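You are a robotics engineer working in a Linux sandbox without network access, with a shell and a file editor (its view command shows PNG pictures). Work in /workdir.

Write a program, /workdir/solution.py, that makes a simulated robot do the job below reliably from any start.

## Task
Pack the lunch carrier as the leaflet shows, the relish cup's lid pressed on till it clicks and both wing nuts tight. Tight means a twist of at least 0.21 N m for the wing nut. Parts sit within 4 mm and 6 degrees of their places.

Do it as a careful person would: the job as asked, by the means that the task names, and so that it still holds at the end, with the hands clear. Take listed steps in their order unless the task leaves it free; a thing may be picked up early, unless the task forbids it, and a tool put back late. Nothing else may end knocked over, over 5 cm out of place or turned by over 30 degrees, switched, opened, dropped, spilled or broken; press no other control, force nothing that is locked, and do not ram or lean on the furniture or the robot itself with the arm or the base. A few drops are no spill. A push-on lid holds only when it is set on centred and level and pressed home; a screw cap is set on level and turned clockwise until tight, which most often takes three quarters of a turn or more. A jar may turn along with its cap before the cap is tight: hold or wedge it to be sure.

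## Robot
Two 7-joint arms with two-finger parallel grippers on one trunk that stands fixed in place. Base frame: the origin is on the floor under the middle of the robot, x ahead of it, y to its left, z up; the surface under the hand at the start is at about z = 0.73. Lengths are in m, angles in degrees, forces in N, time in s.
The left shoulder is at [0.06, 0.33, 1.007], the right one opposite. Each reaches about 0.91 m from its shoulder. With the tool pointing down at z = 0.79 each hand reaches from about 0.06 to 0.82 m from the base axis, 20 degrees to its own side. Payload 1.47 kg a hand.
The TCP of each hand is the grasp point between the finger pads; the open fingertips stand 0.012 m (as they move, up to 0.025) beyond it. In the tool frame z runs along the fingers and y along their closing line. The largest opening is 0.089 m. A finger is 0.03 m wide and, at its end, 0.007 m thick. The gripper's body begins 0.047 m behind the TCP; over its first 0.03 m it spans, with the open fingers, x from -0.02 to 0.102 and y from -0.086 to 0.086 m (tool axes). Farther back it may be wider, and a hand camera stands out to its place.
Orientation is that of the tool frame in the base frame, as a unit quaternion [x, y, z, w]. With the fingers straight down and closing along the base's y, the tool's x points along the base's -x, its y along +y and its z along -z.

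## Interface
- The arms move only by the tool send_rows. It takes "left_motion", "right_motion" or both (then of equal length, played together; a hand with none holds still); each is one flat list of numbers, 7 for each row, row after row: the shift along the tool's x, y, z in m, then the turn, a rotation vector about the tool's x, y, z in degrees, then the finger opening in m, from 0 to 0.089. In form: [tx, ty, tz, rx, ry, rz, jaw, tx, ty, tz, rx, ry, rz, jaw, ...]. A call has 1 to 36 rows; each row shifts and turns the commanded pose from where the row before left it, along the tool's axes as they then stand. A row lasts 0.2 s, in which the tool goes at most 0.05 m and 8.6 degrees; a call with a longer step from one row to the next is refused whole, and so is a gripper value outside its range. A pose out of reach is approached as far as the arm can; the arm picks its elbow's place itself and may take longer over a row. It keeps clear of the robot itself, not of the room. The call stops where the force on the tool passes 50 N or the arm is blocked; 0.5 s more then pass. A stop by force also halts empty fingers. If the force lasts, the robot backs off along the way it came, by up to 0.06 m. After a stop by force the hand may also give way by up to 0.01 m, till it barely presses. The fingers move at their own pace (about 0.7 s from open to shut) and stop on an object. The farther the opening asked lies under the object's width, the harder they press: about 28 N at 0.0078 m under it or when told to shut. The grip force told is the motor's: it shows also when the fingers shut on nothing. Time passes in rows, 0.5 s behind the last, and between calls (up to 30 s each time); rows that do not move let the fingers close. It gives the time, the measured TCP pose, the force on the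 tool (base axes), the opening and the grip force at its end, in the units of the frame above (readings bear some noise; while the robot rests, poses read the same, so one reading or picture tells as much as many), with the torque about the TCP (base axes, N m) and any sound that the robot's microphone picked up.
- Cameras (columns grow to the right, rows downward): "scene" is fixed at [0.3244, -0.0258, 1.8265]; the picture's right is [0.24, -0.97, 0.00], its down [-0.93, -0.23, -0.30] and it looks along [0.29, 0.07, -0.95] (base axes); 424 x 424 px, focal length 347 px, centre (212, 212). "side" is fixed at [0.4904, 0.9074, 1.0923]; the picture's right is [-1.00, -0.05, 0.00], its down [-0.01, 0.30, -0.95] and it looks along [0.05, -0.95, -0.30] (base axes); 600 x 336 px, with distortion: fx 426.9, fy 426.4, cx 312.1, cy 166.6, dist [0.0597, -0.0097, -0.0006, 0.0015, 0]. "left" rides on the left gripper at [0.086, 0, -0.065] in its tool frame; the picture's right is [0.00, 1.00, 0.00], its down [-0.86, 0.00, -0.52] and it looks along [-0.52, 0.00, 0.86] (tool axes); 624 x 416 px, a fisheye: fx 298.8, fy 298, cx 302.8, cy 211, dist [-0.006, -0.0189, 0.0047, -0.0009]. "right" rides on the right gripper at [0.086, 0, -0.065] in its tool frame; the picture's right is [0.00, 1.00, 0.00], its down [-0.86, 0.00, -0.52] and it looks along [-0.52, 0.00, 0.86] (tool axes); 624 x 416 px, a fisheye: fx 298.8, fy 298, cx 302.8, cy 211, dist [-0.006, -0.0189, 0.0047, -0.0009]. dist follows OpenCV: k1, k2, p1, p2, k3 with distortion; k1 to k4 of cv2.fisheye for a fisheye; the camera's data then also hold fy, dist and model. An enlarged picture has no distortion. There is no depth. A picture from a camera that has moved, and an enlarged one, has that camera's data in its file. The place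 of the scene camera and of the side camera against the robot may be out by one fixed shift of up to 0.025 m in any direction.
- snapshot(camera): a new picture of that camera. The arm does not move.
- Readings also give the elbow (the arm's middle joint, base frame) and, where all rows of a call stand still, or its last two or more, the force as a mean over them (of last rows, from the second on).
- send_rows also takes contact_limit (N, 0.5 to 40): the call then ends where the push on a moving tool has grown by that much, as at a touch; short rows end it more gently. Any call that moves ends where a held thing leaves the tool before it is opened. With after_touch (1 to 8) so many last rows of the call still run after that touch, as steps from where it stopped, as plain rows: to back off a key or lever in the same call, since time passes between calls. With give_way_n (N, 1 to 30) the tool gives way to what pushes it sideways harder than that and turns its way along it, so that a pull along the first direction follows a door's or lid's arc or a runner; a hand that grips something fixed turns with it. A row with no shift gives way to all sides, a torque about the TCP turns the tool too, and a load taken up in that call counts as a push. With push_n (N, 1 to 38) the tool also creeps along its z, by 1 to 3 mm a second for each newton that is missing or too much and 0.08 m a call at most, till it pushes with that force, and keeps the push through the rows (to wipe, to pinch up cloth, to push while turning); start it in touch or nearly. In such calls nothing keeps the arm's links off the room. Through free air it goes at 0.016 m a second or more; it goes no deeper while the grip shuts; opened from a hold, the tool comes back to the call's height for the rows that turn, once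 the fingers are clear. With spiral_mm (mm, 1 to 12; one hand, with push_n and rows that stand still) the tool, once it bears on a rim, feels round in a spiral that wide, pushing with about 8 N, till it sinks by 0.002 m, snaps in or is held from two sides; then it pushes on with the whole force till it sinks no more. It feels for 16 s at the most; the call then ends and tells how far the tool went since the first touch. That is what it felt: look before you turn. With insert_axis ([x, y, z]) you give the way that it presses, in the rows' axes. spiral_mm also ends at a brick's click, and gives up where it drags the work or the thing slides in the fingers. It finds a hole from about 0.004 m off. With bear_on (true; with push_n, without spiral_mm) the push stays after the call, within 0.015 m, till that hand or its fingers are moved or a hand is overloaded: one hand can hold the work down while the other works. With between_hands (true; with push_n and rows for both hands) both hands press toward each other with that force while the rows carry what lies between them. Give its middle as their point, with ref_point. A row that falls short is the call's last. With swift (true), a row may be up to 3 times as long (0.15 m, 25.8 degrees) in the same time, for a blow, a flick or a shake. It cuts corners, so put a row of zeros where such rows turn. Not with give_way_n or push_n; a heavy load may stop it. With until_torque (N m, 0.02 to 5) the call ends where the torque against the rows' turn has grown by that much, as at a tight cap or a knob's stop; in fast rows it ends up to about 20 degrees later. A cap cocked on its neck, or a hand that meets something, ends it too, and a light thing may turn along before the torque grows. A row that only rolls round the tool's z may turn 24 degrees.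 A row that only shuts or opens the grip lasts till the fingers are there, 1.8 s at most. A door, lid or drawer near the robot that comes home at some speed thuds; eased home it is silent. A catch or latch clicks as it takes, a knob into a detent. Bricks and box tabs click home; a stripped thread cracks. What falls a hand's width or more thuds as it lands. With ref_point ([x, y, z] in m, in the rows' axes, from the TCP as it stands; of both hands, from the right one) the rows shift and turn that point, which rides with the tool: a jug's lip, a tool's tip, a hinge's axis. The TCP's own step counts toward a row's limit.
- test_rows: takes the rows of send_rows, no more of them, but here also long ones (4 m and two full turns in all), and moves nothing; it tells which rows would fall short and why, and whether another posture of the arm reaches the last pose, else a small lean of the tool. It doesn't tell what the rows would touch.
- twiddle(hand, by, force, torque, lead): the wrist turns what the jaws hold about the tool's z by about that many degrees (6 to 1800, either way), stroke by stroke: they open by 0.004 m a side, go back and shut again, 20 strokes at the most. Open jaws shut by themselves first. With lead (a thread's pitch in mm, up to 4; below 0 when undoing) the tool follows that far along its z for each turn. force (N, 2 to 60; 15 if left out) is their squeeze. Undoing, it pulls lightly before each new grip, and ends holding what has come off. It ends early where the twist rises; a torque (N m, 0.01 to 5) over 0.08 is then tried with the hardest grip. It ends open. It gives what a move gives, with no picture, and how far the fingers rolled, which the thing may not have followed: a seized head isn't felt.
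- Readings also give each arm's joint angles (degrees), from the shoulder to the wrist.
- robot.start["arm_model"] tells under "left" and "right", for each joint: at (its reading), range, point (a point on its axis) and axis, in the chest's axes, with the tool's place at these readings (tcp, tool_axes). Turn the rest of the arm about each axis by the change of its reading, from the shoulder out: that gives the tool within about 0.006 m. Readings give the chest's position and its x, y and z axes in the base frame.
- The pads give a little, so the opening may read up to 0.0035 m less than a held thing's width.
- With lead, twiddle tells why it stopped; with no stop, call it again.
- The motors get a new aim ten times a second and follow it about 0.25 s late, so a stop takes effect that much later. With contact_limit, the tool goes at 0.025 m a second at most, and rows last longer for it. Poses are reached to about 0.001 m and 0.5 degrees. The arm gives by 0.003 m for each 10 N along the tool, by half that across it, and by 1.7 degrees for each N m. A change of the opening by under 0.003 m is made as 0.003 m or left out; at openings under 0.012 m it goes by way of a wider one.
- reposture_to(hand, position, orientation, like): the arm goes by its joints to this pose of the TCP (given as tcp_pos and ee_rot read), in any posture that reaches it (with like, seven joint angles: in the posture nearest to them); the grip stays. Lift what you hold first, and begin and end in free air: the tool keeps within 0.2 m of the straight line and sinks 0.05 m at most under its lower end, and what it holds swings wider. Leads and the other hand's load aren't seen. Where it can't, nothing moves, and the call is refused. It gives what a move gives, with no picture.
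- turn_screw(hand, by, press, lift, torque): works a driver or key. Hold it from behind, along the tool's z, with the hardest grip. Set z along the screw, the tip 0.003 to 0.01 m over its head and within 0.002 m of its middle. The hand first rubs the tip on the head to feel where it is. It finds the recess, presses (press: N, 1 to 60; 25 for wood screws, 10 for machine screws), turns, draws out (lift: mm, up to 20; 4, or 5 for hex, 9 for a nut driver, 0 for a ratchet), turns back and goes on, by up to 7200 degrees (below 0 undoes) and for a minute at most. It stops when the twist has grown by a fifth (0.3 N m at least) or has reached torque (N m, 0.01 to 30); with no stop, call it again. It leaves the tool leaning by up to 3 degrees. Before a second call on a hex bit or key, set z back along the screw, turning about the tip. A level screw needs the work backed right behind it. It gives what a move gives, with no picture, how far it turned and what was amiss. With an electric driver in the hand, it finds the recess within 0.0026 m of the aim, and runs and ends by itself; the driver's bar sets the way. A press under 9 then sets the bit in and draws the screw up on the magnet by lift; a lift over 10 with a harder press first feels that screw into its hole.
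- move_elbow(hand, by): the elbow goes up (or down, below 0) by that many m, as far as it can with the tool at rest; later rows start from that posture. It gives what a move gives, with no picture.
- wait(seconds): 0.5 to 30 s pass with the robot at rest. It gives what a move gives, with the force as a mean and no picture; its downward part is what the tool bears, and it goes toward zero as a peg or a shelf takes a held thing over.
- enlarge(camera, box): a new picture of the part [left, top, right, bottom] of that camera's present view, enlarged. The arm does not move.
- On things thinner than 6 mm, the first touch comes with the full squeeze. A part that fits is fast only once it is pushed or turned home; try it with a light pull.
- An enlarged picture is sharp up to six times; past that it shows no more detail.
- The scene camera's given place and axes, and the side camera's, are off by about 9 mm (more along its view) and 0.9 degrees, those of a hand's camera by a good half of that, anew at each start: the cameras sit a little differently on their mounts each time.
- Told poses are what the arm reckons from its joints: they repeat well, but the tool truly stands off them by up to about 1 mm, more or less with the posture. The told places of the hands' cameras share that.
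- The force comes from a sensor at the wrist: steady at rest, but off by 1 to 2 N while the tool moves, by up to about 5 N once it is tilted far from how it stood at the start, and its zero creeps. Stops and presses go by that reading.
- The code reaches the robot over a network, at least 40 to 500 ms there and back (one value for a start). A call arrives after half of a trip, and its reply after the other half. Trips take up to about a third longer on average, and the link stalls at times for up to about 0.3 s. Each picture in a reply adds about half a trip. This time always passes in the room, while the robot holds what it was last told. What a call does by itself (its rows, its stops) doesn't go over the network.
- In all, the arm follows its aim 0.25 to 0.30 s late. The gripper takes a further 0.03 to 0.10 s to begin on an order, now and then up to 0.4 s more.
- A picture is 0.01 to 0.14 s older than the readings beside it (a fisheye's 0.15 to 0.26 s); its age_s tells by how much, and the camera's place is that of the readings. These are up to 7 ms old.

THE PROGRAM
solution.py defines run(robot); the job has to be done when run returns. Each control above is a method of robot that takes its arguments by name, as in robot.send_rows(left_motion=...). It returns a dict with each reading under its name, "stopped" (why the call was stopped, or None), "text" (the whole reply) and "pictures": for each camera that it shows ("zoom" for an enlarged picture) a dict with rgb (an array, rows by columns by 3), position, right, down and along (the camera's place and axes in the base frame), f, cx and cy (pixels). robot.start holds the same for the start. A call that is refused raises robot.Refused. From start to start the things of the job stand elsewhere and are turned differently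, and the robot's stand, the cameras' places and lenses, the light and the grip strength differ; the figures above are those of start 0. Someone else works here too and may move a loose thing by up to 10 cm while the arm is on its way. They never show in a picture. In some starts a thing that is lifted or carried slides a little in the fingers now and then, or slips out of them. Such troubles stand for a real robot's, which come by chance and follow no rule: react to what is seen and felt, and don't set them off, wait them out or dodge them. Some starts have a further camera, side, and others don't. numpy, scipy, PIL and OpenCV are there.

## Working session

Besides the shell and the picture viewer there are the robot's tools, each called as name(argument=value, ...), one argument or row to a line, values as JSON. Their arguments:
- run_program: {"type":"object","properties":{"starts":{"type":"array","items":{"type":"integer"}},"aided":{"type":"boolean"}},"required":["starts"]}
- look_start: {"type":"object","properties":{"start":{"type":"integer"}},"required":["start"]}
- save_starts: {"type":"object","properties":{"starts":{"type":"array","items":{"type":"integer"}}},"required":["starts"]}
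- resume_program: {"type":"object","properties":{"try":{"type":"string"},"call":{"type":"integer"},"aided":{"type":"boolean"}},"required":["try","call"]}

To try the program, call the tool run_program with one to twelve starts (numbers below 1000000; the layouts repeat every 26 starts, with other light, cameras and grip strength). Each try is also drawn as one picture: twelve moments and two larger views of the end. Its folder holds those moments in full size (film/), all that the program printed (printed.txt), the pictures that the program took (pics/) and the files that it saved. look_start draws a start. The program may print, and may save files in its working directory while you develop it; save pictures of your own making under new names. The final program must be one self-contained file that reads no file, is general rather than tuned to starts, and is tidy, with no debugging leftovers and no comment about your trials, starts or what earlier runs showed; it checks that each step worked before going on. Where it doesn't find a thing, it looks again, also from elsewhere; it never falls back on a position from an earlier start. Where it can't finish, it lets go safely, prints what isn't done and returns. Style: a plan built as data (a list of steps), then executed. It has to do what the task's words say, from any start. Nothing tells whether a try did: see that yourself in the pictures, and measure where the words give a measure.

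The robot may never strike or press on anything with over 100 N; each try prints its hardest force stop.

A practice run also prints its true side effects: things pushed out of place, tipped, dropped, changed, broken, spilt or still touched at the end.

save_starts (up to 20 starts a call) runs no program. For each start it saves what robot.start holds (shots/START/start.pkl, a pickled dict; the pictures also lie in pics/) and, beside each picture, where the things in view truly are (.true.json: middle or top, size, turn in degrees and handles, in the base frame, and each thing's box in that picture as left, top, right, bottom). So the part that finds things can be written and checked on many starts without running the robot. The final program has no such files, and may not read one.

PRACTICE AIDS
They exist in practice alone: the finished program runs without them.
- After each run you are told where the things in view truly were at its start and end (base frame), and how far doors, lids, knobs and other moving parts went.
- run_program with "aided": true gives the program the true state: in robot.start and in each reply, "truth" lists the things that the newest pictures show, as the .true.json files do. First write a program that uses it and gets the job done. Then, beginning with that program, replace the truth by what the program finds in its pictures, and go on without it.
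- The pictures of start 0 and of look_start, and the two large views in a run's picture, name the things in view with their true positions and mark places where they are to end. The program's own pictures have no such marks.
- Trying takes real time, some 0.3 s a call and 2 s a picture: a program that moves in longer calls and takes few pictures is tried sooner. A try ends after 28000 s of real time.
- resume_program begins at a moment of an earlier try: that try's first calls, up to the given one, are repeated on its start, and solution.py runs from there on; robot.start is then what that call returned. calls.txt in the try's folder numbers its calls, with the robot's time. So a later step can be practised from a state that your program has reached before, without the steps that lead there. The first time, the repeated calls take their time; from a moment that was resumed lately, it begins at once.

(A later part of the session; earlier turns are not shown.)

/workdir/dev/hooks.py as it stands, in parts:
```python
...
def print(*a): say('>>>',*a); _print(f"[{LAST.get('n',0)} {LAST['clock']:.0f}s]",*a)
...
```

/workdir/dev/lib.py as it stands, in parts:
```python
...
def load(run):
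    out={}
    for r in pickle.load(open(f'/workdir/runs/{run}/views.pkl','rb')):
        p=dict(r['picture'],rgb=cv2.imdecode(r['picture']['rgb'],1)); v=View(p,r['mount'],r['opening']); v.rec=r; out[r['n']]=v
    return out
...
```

```bash
cd /workdir; ls runs/038_start137/*.jpg | xargs -n1 basename | tr '\n' ' '; ls runs/038_start137 | grep -v jpg | grep -v ck_; cat dev/mont.py; cat dev/x9.py | head -60
```

```text
v0004.jpg v0008.jpg v0014.jpg v0018.jpg v0022.jpg v0023.jpg v0027.jpg v0031.jpg v0036.jpg v0040.jpg v0046.jpg v0056.jpg v0062.jpg v0066.jpg v0067.jpg v0071.jpg v0075.jpg v0079.jpg v0083.jpg v0090.jpg v0094.jpg v0098.jpg v0110.jpg v0117.jpg v0123.jpg v0127.jpg v0132.jpg v0136.jpg v0142.jpg v0146.jpg v0150.jpg v0159.jpg v0165.jpg v0172.jpg v0176.jpg v0181.jpg v0185.jpg v0192.jpg v0196.jpg v0201.jpg v0205.jpg v0215.jpg v0221.jpg v0225.jpg v0229.jpg v0234.jpg v0238.jpg v0244.jpg v0248.jpg v0252.jpg v0259.jpg v0265.jpg v0271.jpg v0275.jpg v0282.jpg v0286.jpg v0290.jpg v0291.jpg v0303.jpg v0308.jpg v0312.jpg v0319.jpg v0324.jpg v0328.jpg v0329.jpg v0339.jpg v0346.jpg v0361.jpg v0362.jpg v0366.jpg v0370.jpg v0381.jpg v0382.jpg v0389.jpg v0393.jpg v0399.jpg v0403.jpg v0407.jpg v0408.jpg v0419.jpg v0426.jpg v0430.jpg v0435.jpg v0439.jpg v0445.jpg v0449.jpg v0453.jpg v0464.jpg v0469.jpg v0474.jpg v0475.jpg v0476.jpg v0480.jpg v0485.jpg v0494.jpg v0508.jpg v0514.jpg v0518.jpg v0519.jpg v0524.jpg v0525.jpg v0526.jpg v0527.jpg v0528.jpg v0533.jpg v0537.jpg v0545.jpg v0553.jpg v0558.jpg v0561.jpg v0583.jpg v0591.jpg v0603.jpg v0615.jpg v0626.jpg v0638.jpg v0650.jpg v0662.jpg v0672.jpg v0686.jpg v0697.jpg v0708.jpg v0720.jpg v0731.jpg v0743.jpg v0744.jpg v0749.jpg v0754.jpg v0761.jpg v0765.jpg v0766.jpg v0770.jpg v0771.jpg v0772.jpg v0777.jpg v0784.jpg v0791.jpg v0795.jpg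 v0796.jpg v0800.jpg v0801.jpg v0802.jpg v0807.jpg v0815.jpg v0822.jpg v0826.jpg v0827.jpg v0832.jpg v0833.jpg v0834.jpg v0835.jpg v0836.jpg v0837.jpg v0844.jpg v0845.jpg v0846.jpg v0847.jpg v0848.jpg v0849.jpg v0853.jpg v0854.jpg v0855.jpg v0856.jpg v0857.jpg v0858.jpg v0864.jpg v0865.jpg v0870.jpg v0877.jpg v0884.jpg v0888.jpg v0889.jpg v0893.jpg v0894.jpg v0895.jpg v0900.jpg v0908.jpg v0914.jpg v0918.jpg v0919.jpg v0923.jpg v0924.jpg v0925.jpg v0926.jpg v0927.jpg v0928.jpg v0934.jpg v0935.jpg v0936.jpg v0937.jpg v0938.jpg v0939.jpg v0944.jpg v0945.jpg v0946.jpg v0947.jpg v0948.jpg v0949.jpg v0955.jpg v0956.jpg v0963.jpg v0969.jpg v0973.jpg v0974.jpg v0978.jpg v0979.jpg v0980.jpg v0981.jpg v0982.jpg v0983.jpg v0989.jpg v0990.jpg v0995.jpg v0996.jpg v1000.jpg v1006.jpg v1010.jpg v1011.jpg v1016.jpg v1017.jpg v1018.jpg v1023.jpg v1030.jpg v1036.jpg v1040.jpg v1041.jpg calls.txt
film
film.png
log.txt
pics
printed.txt
solution.py
trace.txt
views.pkl
import sys
from PIL import Image, ImageDraw
cols=int(sys.argv[1]); sc=float(sys.argv[2])
ims=[]
for f in sys.argv[3:]:
    im=Image.open(f).convert('RGB')
    if sc!=1: im=im.resize((int(im.width*sc),int(im.height*sc)),Image.LANCZOS)
    ImageDraw.Draw(im).text((3,im.height-12),'/'.join(f.split('/')[-2:]),fill=(255,255,0)); ims.append(im)
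w=max(i.width for i in ims);h=max(i.height for i in ims)
M=Image.new('RGB',(w*cols,h*((len(ims)+cols-1)//cols)))
for k,im in enumerate(ims): M.paste(im,((k%cols)*w,(k//cols)*h))
M.save('/tmp/m.png')


_run=run
def _wrap(step):
    f=step.action
    def g(job,*a):
        say('####',step.text)
        try: f(job,*a)
        finally: checkpoint(job,step.text)
    step.action=g
for _s in PLAN: _wrap(_s)
def run(robot):
    t0=_time.time()
    try:
        if 'CK' in globals():
            job=restore(robot); globals()['Job']=lambda r: job; _run(job.robot)
        else: _run(Spy(robot))
    finally:
        watch(0); say('nowatch' if LAST.get('nowatch') else '','real time',round(_time.time()-t0),'cpu',round(_time.process_time())); dump()
```

```bash
cd /workdir/runs/038_start137; python ../../dev/mont.py 3 0.8 v0770.jpg v0771.jpg v0772.jpg v0777.jpg v0864.jpg v0865.jpg v0870.jpg v0955.jpg v0956.jpg
```

```text
(no output)
```

View /tmp/m.png

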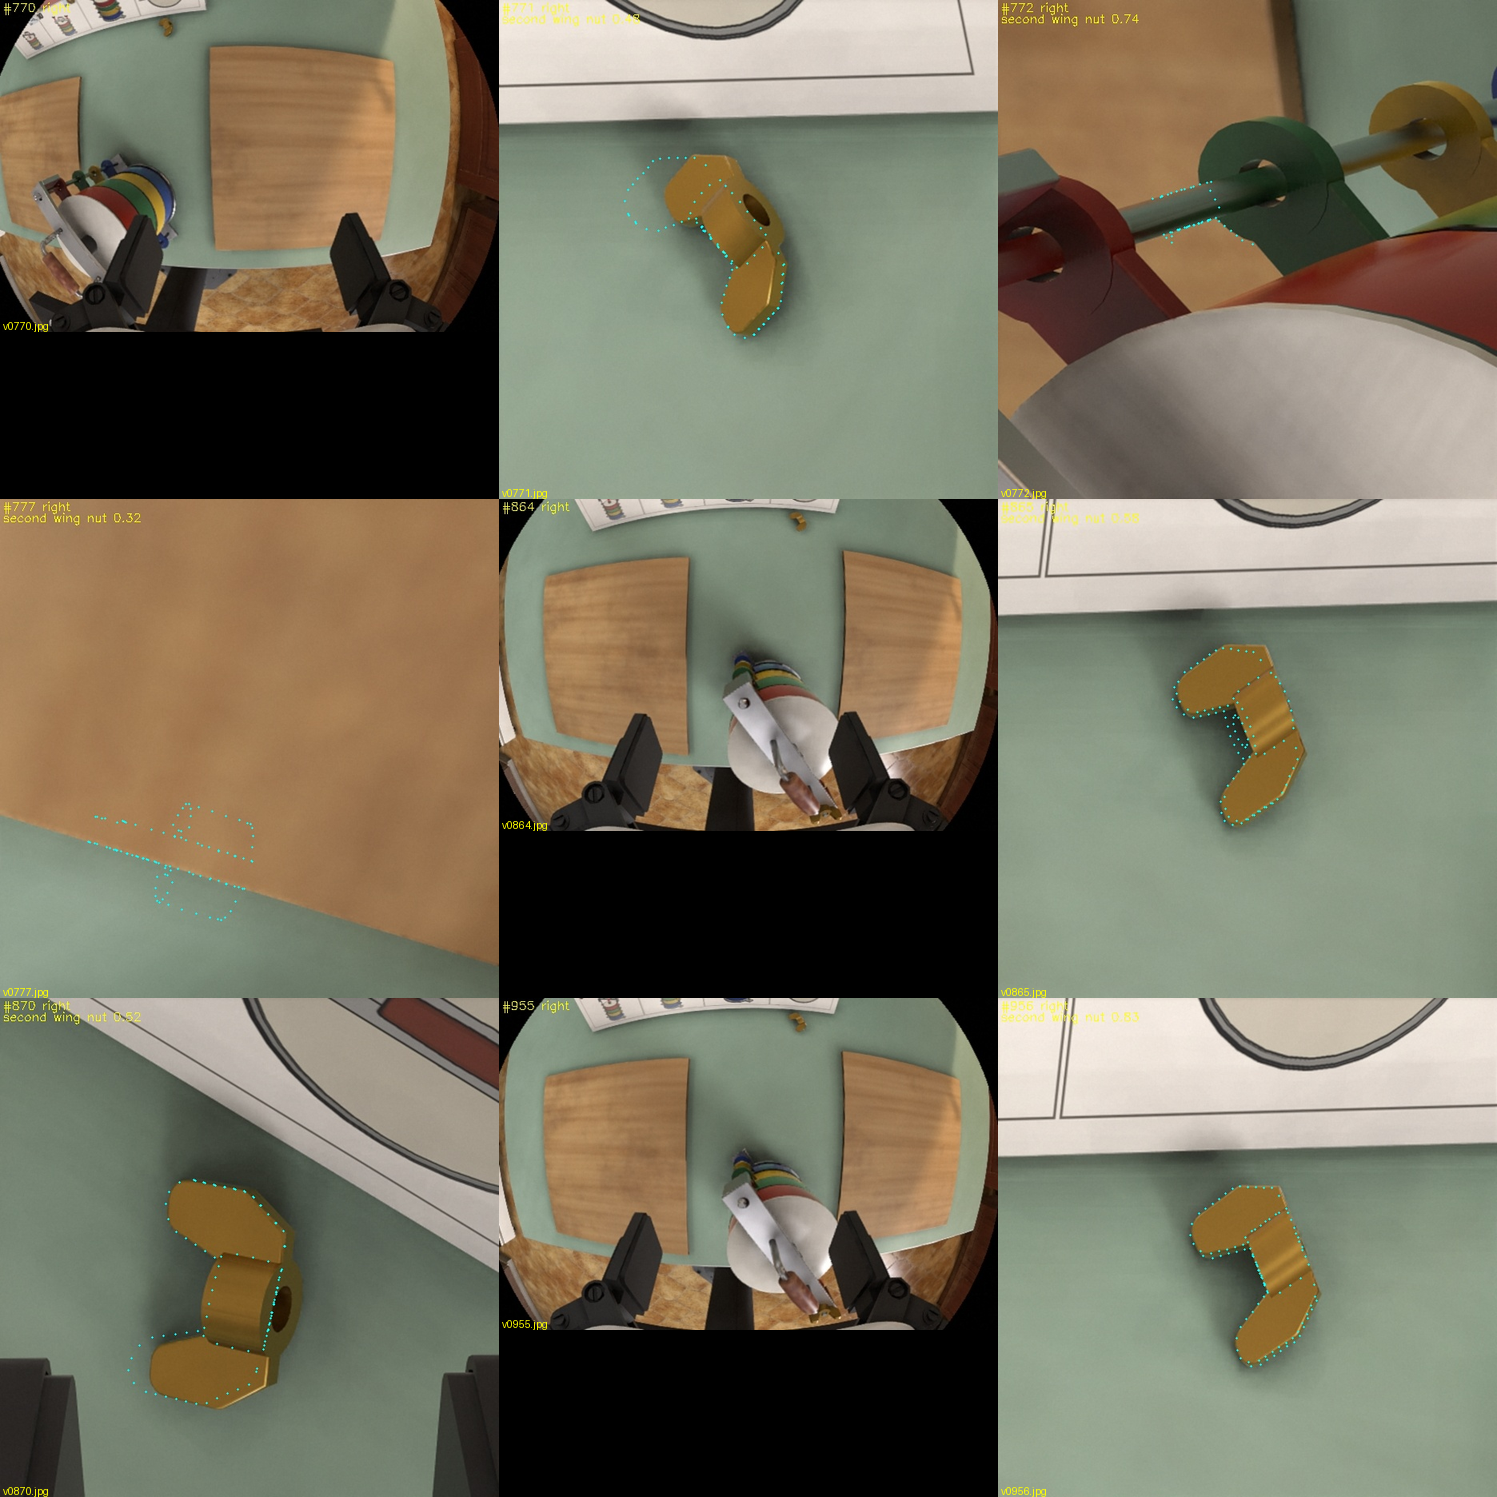

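```bash
cd /workdir; cat dev/nuts.py; cat src/30_vision.py; cat dev/lib.py; python - <<'E'
import json
d=json.load(open('/workdir/shots/7/pics/000_scene.true.json')) if __import__('os').path.exists('/workdir/shots/7/pics/000_scene.true.json') else None
print(d)
E
ls shots/7 shots/7/* | head -30
```

```text
exec(open('/workdir/dev/lib.py').read())
import re,json
class R: pass
r=R(); r.start=pickle.load(open('/workdir/shots/7/start.pkl','rb'))
def bite(at,g):
    tool=g.at@pose(fingertip(0.032)*Z)
    return -max(carry(inv(tool),grid([16*s],(-1.9,1.9),(10,14))*MM)[:,2].min() for s in SIDES)*1000
def test(tag,at,frame):
    job=Job(r); job.places={FRAME:frame}
    for p,h in zip(PANS+[PAN_LID,HANDLE],(7,45,83,121,157.5,155)): job.places[p]=frame@pose(h*MM*Z); job.packed.append(p)
    nut=NUTS[0]; job.places[nut]=at
    goals=[frame@level(np.array([s*ROD_X,0,ROD_TOP-NUT_ENTRY])*MM,y) for s in SIDES for y in range(0,360,15)]
    t=time.time(); out=f"{tag} {P6(at)} roll {np.degrees(np.arcsin(at[2,0])):.0f} low {foot_of(nut,at)[2]*1000:.1f} | "
    try:
        h,g,k=job.choose(nut,wing_grips(1.6),goals,0.03); out+=f"direct {h.side} bite {bite(at,g):.1f} lean {180-tilt_of(at@g.at):.0f} cost {g.cost:.1f}"
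    except OutOfReach:
        try:
            h,g,k=job.choose(nut,moving_grips,[at],0.04); out+=f"MOVE {h.side} open {g.opening*1000:.0f} lean {180-tilt_of(at@g.at):.0f} cost {g.cost:.1f} sink {g.sink*1000:.0f} tool {P6(at@g.at)}"
        except OutOfReach: out+="!!!!! none"
    print(out,f"{time.time()-t:.1f}s")
if __name__=='__main__':
  for run in sys.argv[1:]:
    V=load(run); seen=[]
    frame=None
    for n,v in sorted(V.items()):
        for name,(q,T,_) in v.rec['fits'].items():
            if 'nut' in name and q>.7 and T[2,3]<.76 and np.linalg.norm(v.eye-T[:3,3])<.26 and all(gap(T,S)[0]>.005 or gap(T,S)[1]>10 for S in seen):
                seen.append(T); test(f"{run[4:]} {n}",T,level((.55,0,.73),90))


# ---------------------------------------------------------------- pictures and model fitting

def sample(image, pixels):
    flat_pixels = np.clip(pixels.reshape(-1, 2), -9, 9999).astype(np.float32)
    count = len(flat_pixels)
    rows = np.resize(flat_pixels, (count // 1024 + 1, 1024, 2))
    values = cv2.remap(image, rows, None, cv2.INTER_LINEAR, borderMode=cv2.BORDER_REPLICATE)
    return values.reshape(-1, *image.shape[2:])[:count].reshape(*pixels.shape[:-1], *image.shape[2:])


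def edge_field(image, blur):
    """Edge directions as doubled angles, of length near 1 on clear edges and near 0 elsewhere."""
    image = cv2.GaussianBlur(image, (0, 0), max(0.5, blur / 2))
    gx, gy = (cv2.Sobel(image, cv2.CV_32F, *d, scale=1 / 8) for d in ((1, 0), (0, 1)))
    xx, yy, xy = (cv2.GaussianBlur(v.sum(2), (0, 0), blur) for v in (gx * gx, gy * gy, gx * gy))
    return np.dstack([xx - yy, 2 * xy]) / (xx + yy + 9 / max(1, blur) ** 1.5)[..., None]


def doubled(n):
    return np.stack([n[..., 0] ** 2 - n[..., 1] ** 2, 2 * n[..., 0] * n[..., 1]], -1)


def peaks(scores, count, apart):
    """The (row, column) of the highest few peaks of a map."""
    scores, found = scores.copy(), []
    for _ in range(count):
        row, column = np.unravel_index(scores.argmax(), scores.shape)
        found.append((row, column))
        cv2.circle(scores, (int(column), int(row)), apart, -9, -1)
    return found


class View:
    """A hand camera's picture, with the poses of the tool and the camera when it was taken."""

    def __init__(self, picture, mount, opening):
        axes = Rotation.from_matrix(np.c_[picture["right"], picture["down"], picture["along"]]).as_matrix()
        self.tool = pose(picture["position"], axes) @ inv(CAMERA_MOUNT)
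        self.camera = self.tool @ mount
        self.opening = opening
        self.rgb = picture["rgb"]
        self.focal = np.array([picture["f"], picture.get("fy", picture["f"])])
        self.centre = np.array([picture["cx"], picture["cy"]]) - 0.5
        self.lens = picture["dist"] if picture.get("model") == "fisheye" else None
        self.size = np.array(self.rgb.shape[1::-1])
        self.image = cv2.GaussianBlur(16 * np.sqrt(self.rgb.astype(np.float32) + 4), (0, 0), 0.8)
        self.fields, self.screens = {}, []

    @property
    def eye(self):
        return self.camera[:3, 3]

    def project(self, points):
        p = carry(inv(self.camera), points)
        if self.lens is None:
            return self.centre + self.focal * p[..., :2] / np.maximum(p[..., 2:], 1e-4)
        r = np.linalg.norm(p[..., :2], axis=-1, keepdims=True) + 1e-12
        a = np.arctan2(r, p[..., 2:])
        bent = a * np.polyval([*self.lens[::-1], 1], np.minimum(a, 1.5) ** 2)
        return self.centre + self.focal * p[..., :2] / r * bent

    def scale(self, point):
        """Pixels for each metre at a point."""
        return self.focal[0] / np.linalg.norm(point - self.eye)

    def inside(self, pixels, border=3):
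        return ((pixels > border) & (pixels < self.size - border)).all(-1)

    def behind_hand(self, points):
        back = inv(self.tool)
        solids = finger_solids(self.opening, 0.5) + BODY_SOLIDS[:2]
        return hidden(solids, carry(back, self.eye), carry(back, points))

    def clear(self, points, own=None):
        """Which points are in the picture, and behind neither the hand nor a screen (shape, pose) other than own."""
        keep = self.inside(self.project(points)) & ~self.behind_hand(points)
        for shape, at in self.screens:
            if shape is not own:
                keep &= ~hidden(shape.solids, carry(inv(at), self.eye), carry(inv(at), points))
        return keep

    def normals(self, outline):
        pixels = self.project(outline[..., :3])
        along = unit(self.project(outline[..., :3] + 1e-4 * outline[..., 3:]) - pixels)
        return pixels, along[..., ::-1] * (1, -1)

    def colour(self, points):
        """The middle colour of those points that are in sight, or None."""
        points = points[self.clear(points)]
        return np.median(sample(self.rgb, self.project(points)), axis=0) if len(points) > 2 else None

    def field(self, blur):
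        blur = round(2 * max(blur, 0.5)) / 2
        if blur not in self.fields:
            self.fields[blur] = edge_field(self.image, blur)
        return self.fields[blur]

    def agreement(self, outline, blur):
        """For each outline point, how well the picture has an edge along it (1 at best, 0 by chance)."""
        pixels, n = self.normals(outline)
        return (sample(self.field(blur), pixels) * doubled(n)).sum(-1) * self.inside(pixels)

    def edges(self, outline, reach):
        """The clearest near edge across each outline point: its pixel, the normal, and whether there is one."""
        pixels, n = self.normals(outline)
        steps = span(reach + 1, 0.5)
        across = pixels[:, None] + steps[:, None] * n[:, None]
        profile = sum(sample(self.image, across + k * n[:, None, ::-1] * (1, -1)) for k in (-1.5, 0, 1.5)) / 3
        slope = np.linalg.norm(profile[:, 2:] - profile[:, :-2], axis=2)
        before, here, after, steps = slope[:, :-2], slope[:, 1:-1], slope[:, 2:], steps[2:-2]
        merit = np.where((here >= before) & (here > after) & (here > 2), np.sqrt(here), 0)
        merit = merit * np.exp(-(steps / reach) ** 2)
        best = np.arange(len(outline)), merit.argmax(1)
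        bend = np.minimum(before[best] - 2 * here[best] + after[best], -1e-6)
        offset = steps[best[1]] + np.clip(0.25 * (before[best] - after[best]) / bend, -0.5, 0.5)
        return pixels + offset[:, None] * n, n, (merit[best] > 0) & self.inside(pixels)


def solve(misses, x, sigma, soft):
    """Robust Gauss-Newton: makes misses(x) (pixels) small, while x stays within about sigma of zero."""
    for _ in range(5):
        r = misses(x)
        slopes = np.column_stack([(misses(x + 1e-6 * e) - r) / 1e-6 for e in np.eye(len(x))])
        weighted = slopes.T / (1 + (r / soft) ** 2)
        x = x - np.linalg.solve(weighted @ slopes + np.diag(sigma ** -2.0), weighted @ r + x * sigma ** -2.0)
    return x


def seen_outline(shape, T, view):
    outline = shape.outline(carry(inv(T), view.eye))
    return outline[view.clear(carry(T, outline[:, :3]), shape)]


def match(shape, T, views):
    """How well the views show the shape at T: near 1 if they do, near 0 if not."""
    parts = [v.agreement(placed(T, seen_outline(shape, T, v)), 1) for v in views]
    values = np.concatenate(parts)
    return values.sum() / max(len(values), 30)


def refine(shape, guess, views, sigma, reaches=(2.0, 1.2, 0.7, 0.4)):
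    """Draws a pose onto the edges in the views; reaches are the search widths in mm, round by round."""
    x = np.zeros(6)
    for reach in reaches:
        T, marks = guess @ twist(x), []
        for view in views:
            outline = seen_outline(shape, T, view)
            if len(outline) > 5:
                width = max(2.0, reach * MM * view.scale(carry(T, outline[:, :3].mean(0))))
                pixels, n, found = view.edges(placed(T, outline), width)
                marks.append((view, outline[found, :3], pixels[found], n[found]))
        if not marks:
            break

        def misses(v):
            at = guess @ twist(v)
            return np.concatenate([((w.project(carry(at, p)) - q) * n).sum(1) for w, p, q, n in marks])

        x = solve(misses, x, sigma, max(0.7, width / 4))
    return guess @ twist(x)


def search(shape, poses, shifts, view, blur, keep=4, points=100):
    """Tries each pose at each shift and gives the best few that differ; blur (mm) is how loosely they must fit."""
    found = []
    for T in poses:
        middle = shifted(T, shifts.mean(0))
        outline = shape.outline(carry(inv(middle), view.eye))
        if np.ptp(shifts, axis=0).max() < 0.05:
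            outline = seen_outline(shape, middle, view)
        if len(outline) < 8:
            continue
        outline = placed(T, outline[np.linspace(0, len(outline) - 1, min(points, len(outline))).astype(int)])
        width = blur * MM * view.scale(outline[:, :3].mean(0) + shifts.mean(0))
        scores = view.agreement(outline + np.c_[shifts, 0 * shifts][:, None], width).mean(1)
        for _ in range(keep):
            i = scores.argmax()
            found.append((scores[i], shifted(T, shifts[i])))
            scores[np.linalg.norm(shifts - shifts[i], axis=1) < 4 * blur * MM] = -1
    best = []
    for _, T in sorted(found, key=lambda f: -f[0]):
        if all(gap(T, B)[0] > 3 * blur * MM or gap(T, B)[1] > 25 for B in best):
            best.append(T)
        if len(best) == keep:
            break
    return best


def find_mount(views):
    """The camera's true place on the hand, from the fingers in its pictures; and how well they fit."""
    outlines = [placed(view.tool, finger_outline(view.opening)) for view in views]
    mount, offset = CAMERA_MOUNT, np.zeros(3)
    for half, step in ((24 * MM, 3 * MM), (3 * MM, 0.75 * MM)):
        shifts = offset + grid(*[span(half, step)] * 3)
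        scores = 0
        for view, outline in zip(views, outlines):
            view.camera = view.tool @ CAMERA_MOUNT
            moves = np.c_[shifts @ view.tool[:3, :3].T, 0 * shifts][:, None]
            scores = scores + view.agreement(outline - moves, 0.5 * step * view.scale(view.tool[:3, 3])).mean(1)
        offset = shifts[np.argmax(scores)]
    x, rough = np.zeros(6), shifted(CAMERA_MOUNT, offset)

    def misses(v):
        for view in views:
            view.camera = view.tool @ rough @ twist(v)
        return np.concatenate([((view.project(outline[:, :3]) - q) * n).sum(1) * found
                               for view, outline, (q, n, found) in zip(views, outlines, marks)])

    for reach in (8, 5, 3, 2):
        for view in views:
            view.camera = view.tool @ rough @ twist(x)
        marks = [view.edges(outline, reach) for view, outline in zip(views, outlines)]
        x = solve(misses, x, leeway(10, 10, 0.6, 0.6), max(0.7, reach / 4))
    found = np.concatenate([m[2] for m in marks])
    return rough @ twist(x), np.mean(found & (np.abs(misses(x)) < 0.8))
import glob,pickle,sys,time
from PIL import Image, ImageDraw
for f in sorted(glob.glob('/workdir/src/*.py')): exec(compile(open(f).read(),f,'exec'))
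np.set_printoptions(suppress=True,linewidth=200,precision=2)
def draw(view,P,col=(0,255,255),im=None):
    if im is None: im=view.rgb.copy()
    for u,v in view.project(P[:,:3]):
        if abs(u)<1e4 and abs(v)<1e4: cv2.circle(im,(int(round(u)),int(round(v))),1,col,-1)
    return im
def sheet(ims,cols,sc=1,labels=None,out='/tmp/m.png'):
    ims=[Image.fromarray(i) for i in ims]
    if sc!=1: ims=[i.resize((int(i.width*sc),int(i.height*sc)),Image.LANCZOS) for i in ims]
    w=max(i.width for i in ims);h=max(i.height for i in ims)
    M=Image.new('RGB',(w*cols,h*((len(ims)+cols-1)//cols)))
    for k,im in enumerate(ims):
        if labels: ImageDraw.Draw(im).text((3,3),str(labels[k]),fill=(255,255,0))
        M.paste(im,((k%cols)*w,(k//cols)*h))
    M.save(out)
def load(run):
    out={}
    for r in pickle.load(open(f'/workdir/runs/{run}/views.pkl','rb')):
        p=dict(r['picture'],rgb=cv2.imdecode(r['picture']['rgb'],1)); v=View(p,r['mount'],r['opening']); v.rec=r; out[r['n']]=v
    return out
def P6(T): return f"{(T[:3,3]*1000).round(2)} y{yaw_of(T):.2f} t{tilt_of(T):.1f}"
def V6(T): return untwist(T)*[1e3,1e3,1e3,57.3,57.3,57.3]
{'time_s': 0.0, 'things': [{'name': 'carrier frame', 'centre': [0.555, -0.083, 0.83], 'size': [0.172, 0.12, 0.2], 'yaw': 29.0, 'tilt': 0, 'foot_top_z': [0.73, 0.93], 'box': [210, 206, 248, 275]}, {'name': 'blue lunch pan', 'centre': [0.56, -0.44, 0.759], 'size': [0.17, 0.112, 0.043], 'yaw': 0.0, 'tilt': 0, 'foot_top_z': [0.738, 0.781], 'box': [318, 274, 360, 328]}, {'name': 'yellow lunch pan', 'centre': [0.53, 0.352, 0.759], 'size': [0.17, 0.112, 0.043], 'yaw': 13.0, 'tilt': 0, 'foot_top_z': [0.738, 0.781], 'box': [87, 162, 121, 207]}, {'name': 'green lunch pan', 'centre': [0.56, -0.29, 0.759], 'size': [0.17, 0.112, 0.043], 'yaw': 0.0, 'tilt':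 0, 'foot_top_z': [0.738, 0.781], 'box': [273, 250, 313, 303]}, {'name': 'red lunch pan', 'centre': [0.507, 0.136, 0.759], 'size': [0.17, 0.112, 0.043], 'yaw': 5.0, 'tilt': 0, 'foot_top_z': [0.738, 0.781], 'box': [139, 200, 177, 251]}, {'name': 'relish cup', 'centre': [0.724, 0.154, 0.75], 'size': [0.046, 0.046, 0.024], 'yaw': -93.0, 'tilt': 0, 'foot_top_z': [0.738, 0.762], 'box': [180, 158, 195, 174]}, {'name': 'lunch pan lid', 'centre': [0.728, 0.269, 0.751], 'size': [0.112, 0.112, 0.027], 'yaw': -93.0, 'tilt': 0, 'foot_top_z': [0.738, 0.765], 'box': [140, 134, 174, 166]}, {'name': 'carrier handle', 'centre': [0.735, -0.31, 0.778], 'size': [0.172, 0.024, 0.079], 'yaw': -90.0, 'tilt': 0, 'foot_top_z': [0.738, 0.817], 'box': [293, 212, 350, 246]}, {'name': 'relish cup lid', 'centre': [0.72, 0.072, 0.744], 'size': [0.053, 0.053, 0.012], 'yaw': -93.0, 'tilt': 0, 'foot_top_z': [0.738, 0.75], 'box': [201, 171, 218, 188]}, {'name': 'wing nut', 'centre': [0.791, -0.397, 0.745], 'size': [0.032, 0.014, 0.019], 'yaw': 76.0, 'tilt': 90, 'foot_top_z': [0.738, 0.752], 'box': [347, 222, 358, 231]}, {'name': 'wing nut', 'centre': [0.693, -0.382, 0.745], 'size': [0.032, 0.014, 0.019], 'yaw': -127.0, 'tilt': 90, 'foot_top_z': [0.738, 0.752], 'box': [331, 247, 340, 258]}, {'name': 'parts board', 'centre': [0.621, 0.194, 0.734], 'size': [0.31, 0.33, 0.008], 'yaw': -93.0, 'tilt': 0, 'foot_top_z': [0.73, 0.738], 'box': [104, 126, 228, 258]}]}
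shots/7/start.pkl

shots/7:
pics
start.pkl

shots/7/pics:
000_left.json
000_left.png
000_left.true.json
000_right.json
000_right.png
000_right.true.json
000_scene.json
000_scene.png
000_scene.true.json
000_side.json
000_side.png
000_side.true.json
```

```bash
cd /workdir; grep -n "frame\|####\|>>>" runs/038_start154/trace.txt | cut -c1-170 | tail -70
```

```text
1:[0 0s] #### look over the table and find the frame
2:[8 15s] survey l (0.62, 0.29) frame:0.73 yellow pan:0.82 green pan:0.42 red pan:0.72 handle:0.24 pan lid:0.98 relish cup:0.95 relish cup lid:0.85 known 6
4:[22 54s] follow frame [581.6  36.2 729.1] y177.6 t0.0 q0.80 frame [581.6  36.2 729.5] y177.6 t0.0
5:[23 54s] follow frame [581.5  35.9 728.7] y177.7 t0.0 q0.90 frame [581.5  35.9 729.5] y177.7 t0.0
6:[23 54s] checkpoint look over the table and find the frame 23
7:[23 54s] #### thread the blue pan on the rods
11:[31 66s] frame [578.5  35.6 729.5] y177.6 t0.0 miss 0.05
29:[71 134s] #### thread the yellow pan on the rods
33:[81 154s] frame [579.9  35.5 729.5] y177.7 t0.0 miss 0.01
44:[104 191s] frame [579.9  35.3 729.5] y177.7 t0.0 miss 0.12
53:[122 224s] #### thread the green pan on the rods
57:[130 234s] frame [580.   35.4 729.5] y177.8 t0.0 miss 0.06
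75:[170 295s] #### thread the red pan on the rods
79:[180 314s] frame [578.9  35.5 729.5] y177.8 t0.0 miss 0.01
90:[204 348s] frame [579.3  35.6 729.5] y177.7 t0.0 miss 0.04
99:[222 377s] #### set the relish cup in the red pan
115:[259 437s] #### set the lid on the relish cup
131:[292 491s] #### press the relish cup's lid home
139:[313 529s] #### centre the relish cup in the red pan
143:[318 535s] #### set the pan lid on the red pan
159:[355 597s] #### thread the handle on the rods
163:[365 616s] frame [578.9  35.6 729.5] y177.7 t0.0 miss 0.04
174:[389 656s] frame [579.7  35.7 729.5] y178.0 t0.0 miss 0.04
183:[406 682s] #### set the first wing nut on a rod
196:[428 722s] >>> Could not set the first wing nut on a rod: the right arm was stopped: stopped in row 5 (right hand): the held thing left the tool; the commanded pose i
197:[428 722s] #### look over the table and find the frame
200:[455 758s] follow pan lid [580.8  36.1 887.6] y-139.8 t0.5 q0.00 frame [580.1  36.4 729.5] y178.0 t0.0
201:[456 758s] follow handle [582.1  36.4 885.6] y-2.1 t1.1 q0.79 frame [579.9  35.6 729.5] y178.0 t0.0
202:[456 758s] checkpoint look over the table and find the frame 456
203:[456 758s] #### set the first wing nut on a rod
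221:[491 843s] frame [578.6  35.8 730. ] y177.9 t0.0 miss 0.13
227:[508 867s] #### spin the first wing nut down
281:[678 1154s] follow pan lid [571.6  37.4 887.9] y-139.9 t1.0 q0.64 frame [570.9  37.7 730. ] y177.9 t0.0
282:[679 1154s] follow handle [570.9  37.7 887.4] y-10.2 t0.4 q0.70 frame [568.6  37.2 730. ] y169.9 t0.0
284:[679 1154s] #### set the second wing nut on the other rod
300:[708 1220s] frame [570.6  35.8 730.3] y169.5 t0.0 miss 0.24
306:[731 1252s] #### spin the second wing nut down
356:[910 1559s] follow pan lid [579.1  37.1 887.2] y-148.3 t5.4 q0.59 frame [578.4  37.5 730.3] y169.5 t0.0
357:[911 1559s] follow handle [578.4  37.9 885.6] y-27.2 t0.4 q0.59 frame [576.1  38.1 730.3] y152.9 t0.0
359:[911 1559s] #### tighten the first wing nut
373:[944 1624s] follow pan lid [578.3  37.7 886.9] y-164.9 t2.7 q0.57 frame [577.8  38.3 730.3] y152.9 t0.0
374:[945 1624s] follow handle [579.2  37.9 882.9] y-27.2 t0.4 q0.72 frame [576.8  38.1 730.3] y152.9 t0.0
376:[945 1624s] #### tighten the second wing nut
412:[1007 1731s] follow pan lid [577.4  38.6 887.5] y-164.9 t2.6 q0.59 frame [576.9  39.2 730.3] y152.9 t0.0
413:[1008 1731s] follow handle [579.   38.2 884.3] y-28.3 t0.6 q0.77 frame [576.6  38.4 730.3] y151.8 t0.0
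415:[1008 1731s] #### tighten the first wing nut
426:[1044 1806s] follow pan lid [578.4  37.1 886.4] y-166.0 t2.0 q0.56 frame [577.8  37.7 730.3] y151.8 t0.0
427:[1045 1806s] follow handle [579.8  36.8 882.8] y-30.3 t0.4 q0.69 frame [577.5  37.1 730.3] y149.8 t0.1
429:[1047 1813s] >>> The carrier is packed and both wing nuts are tight.
```

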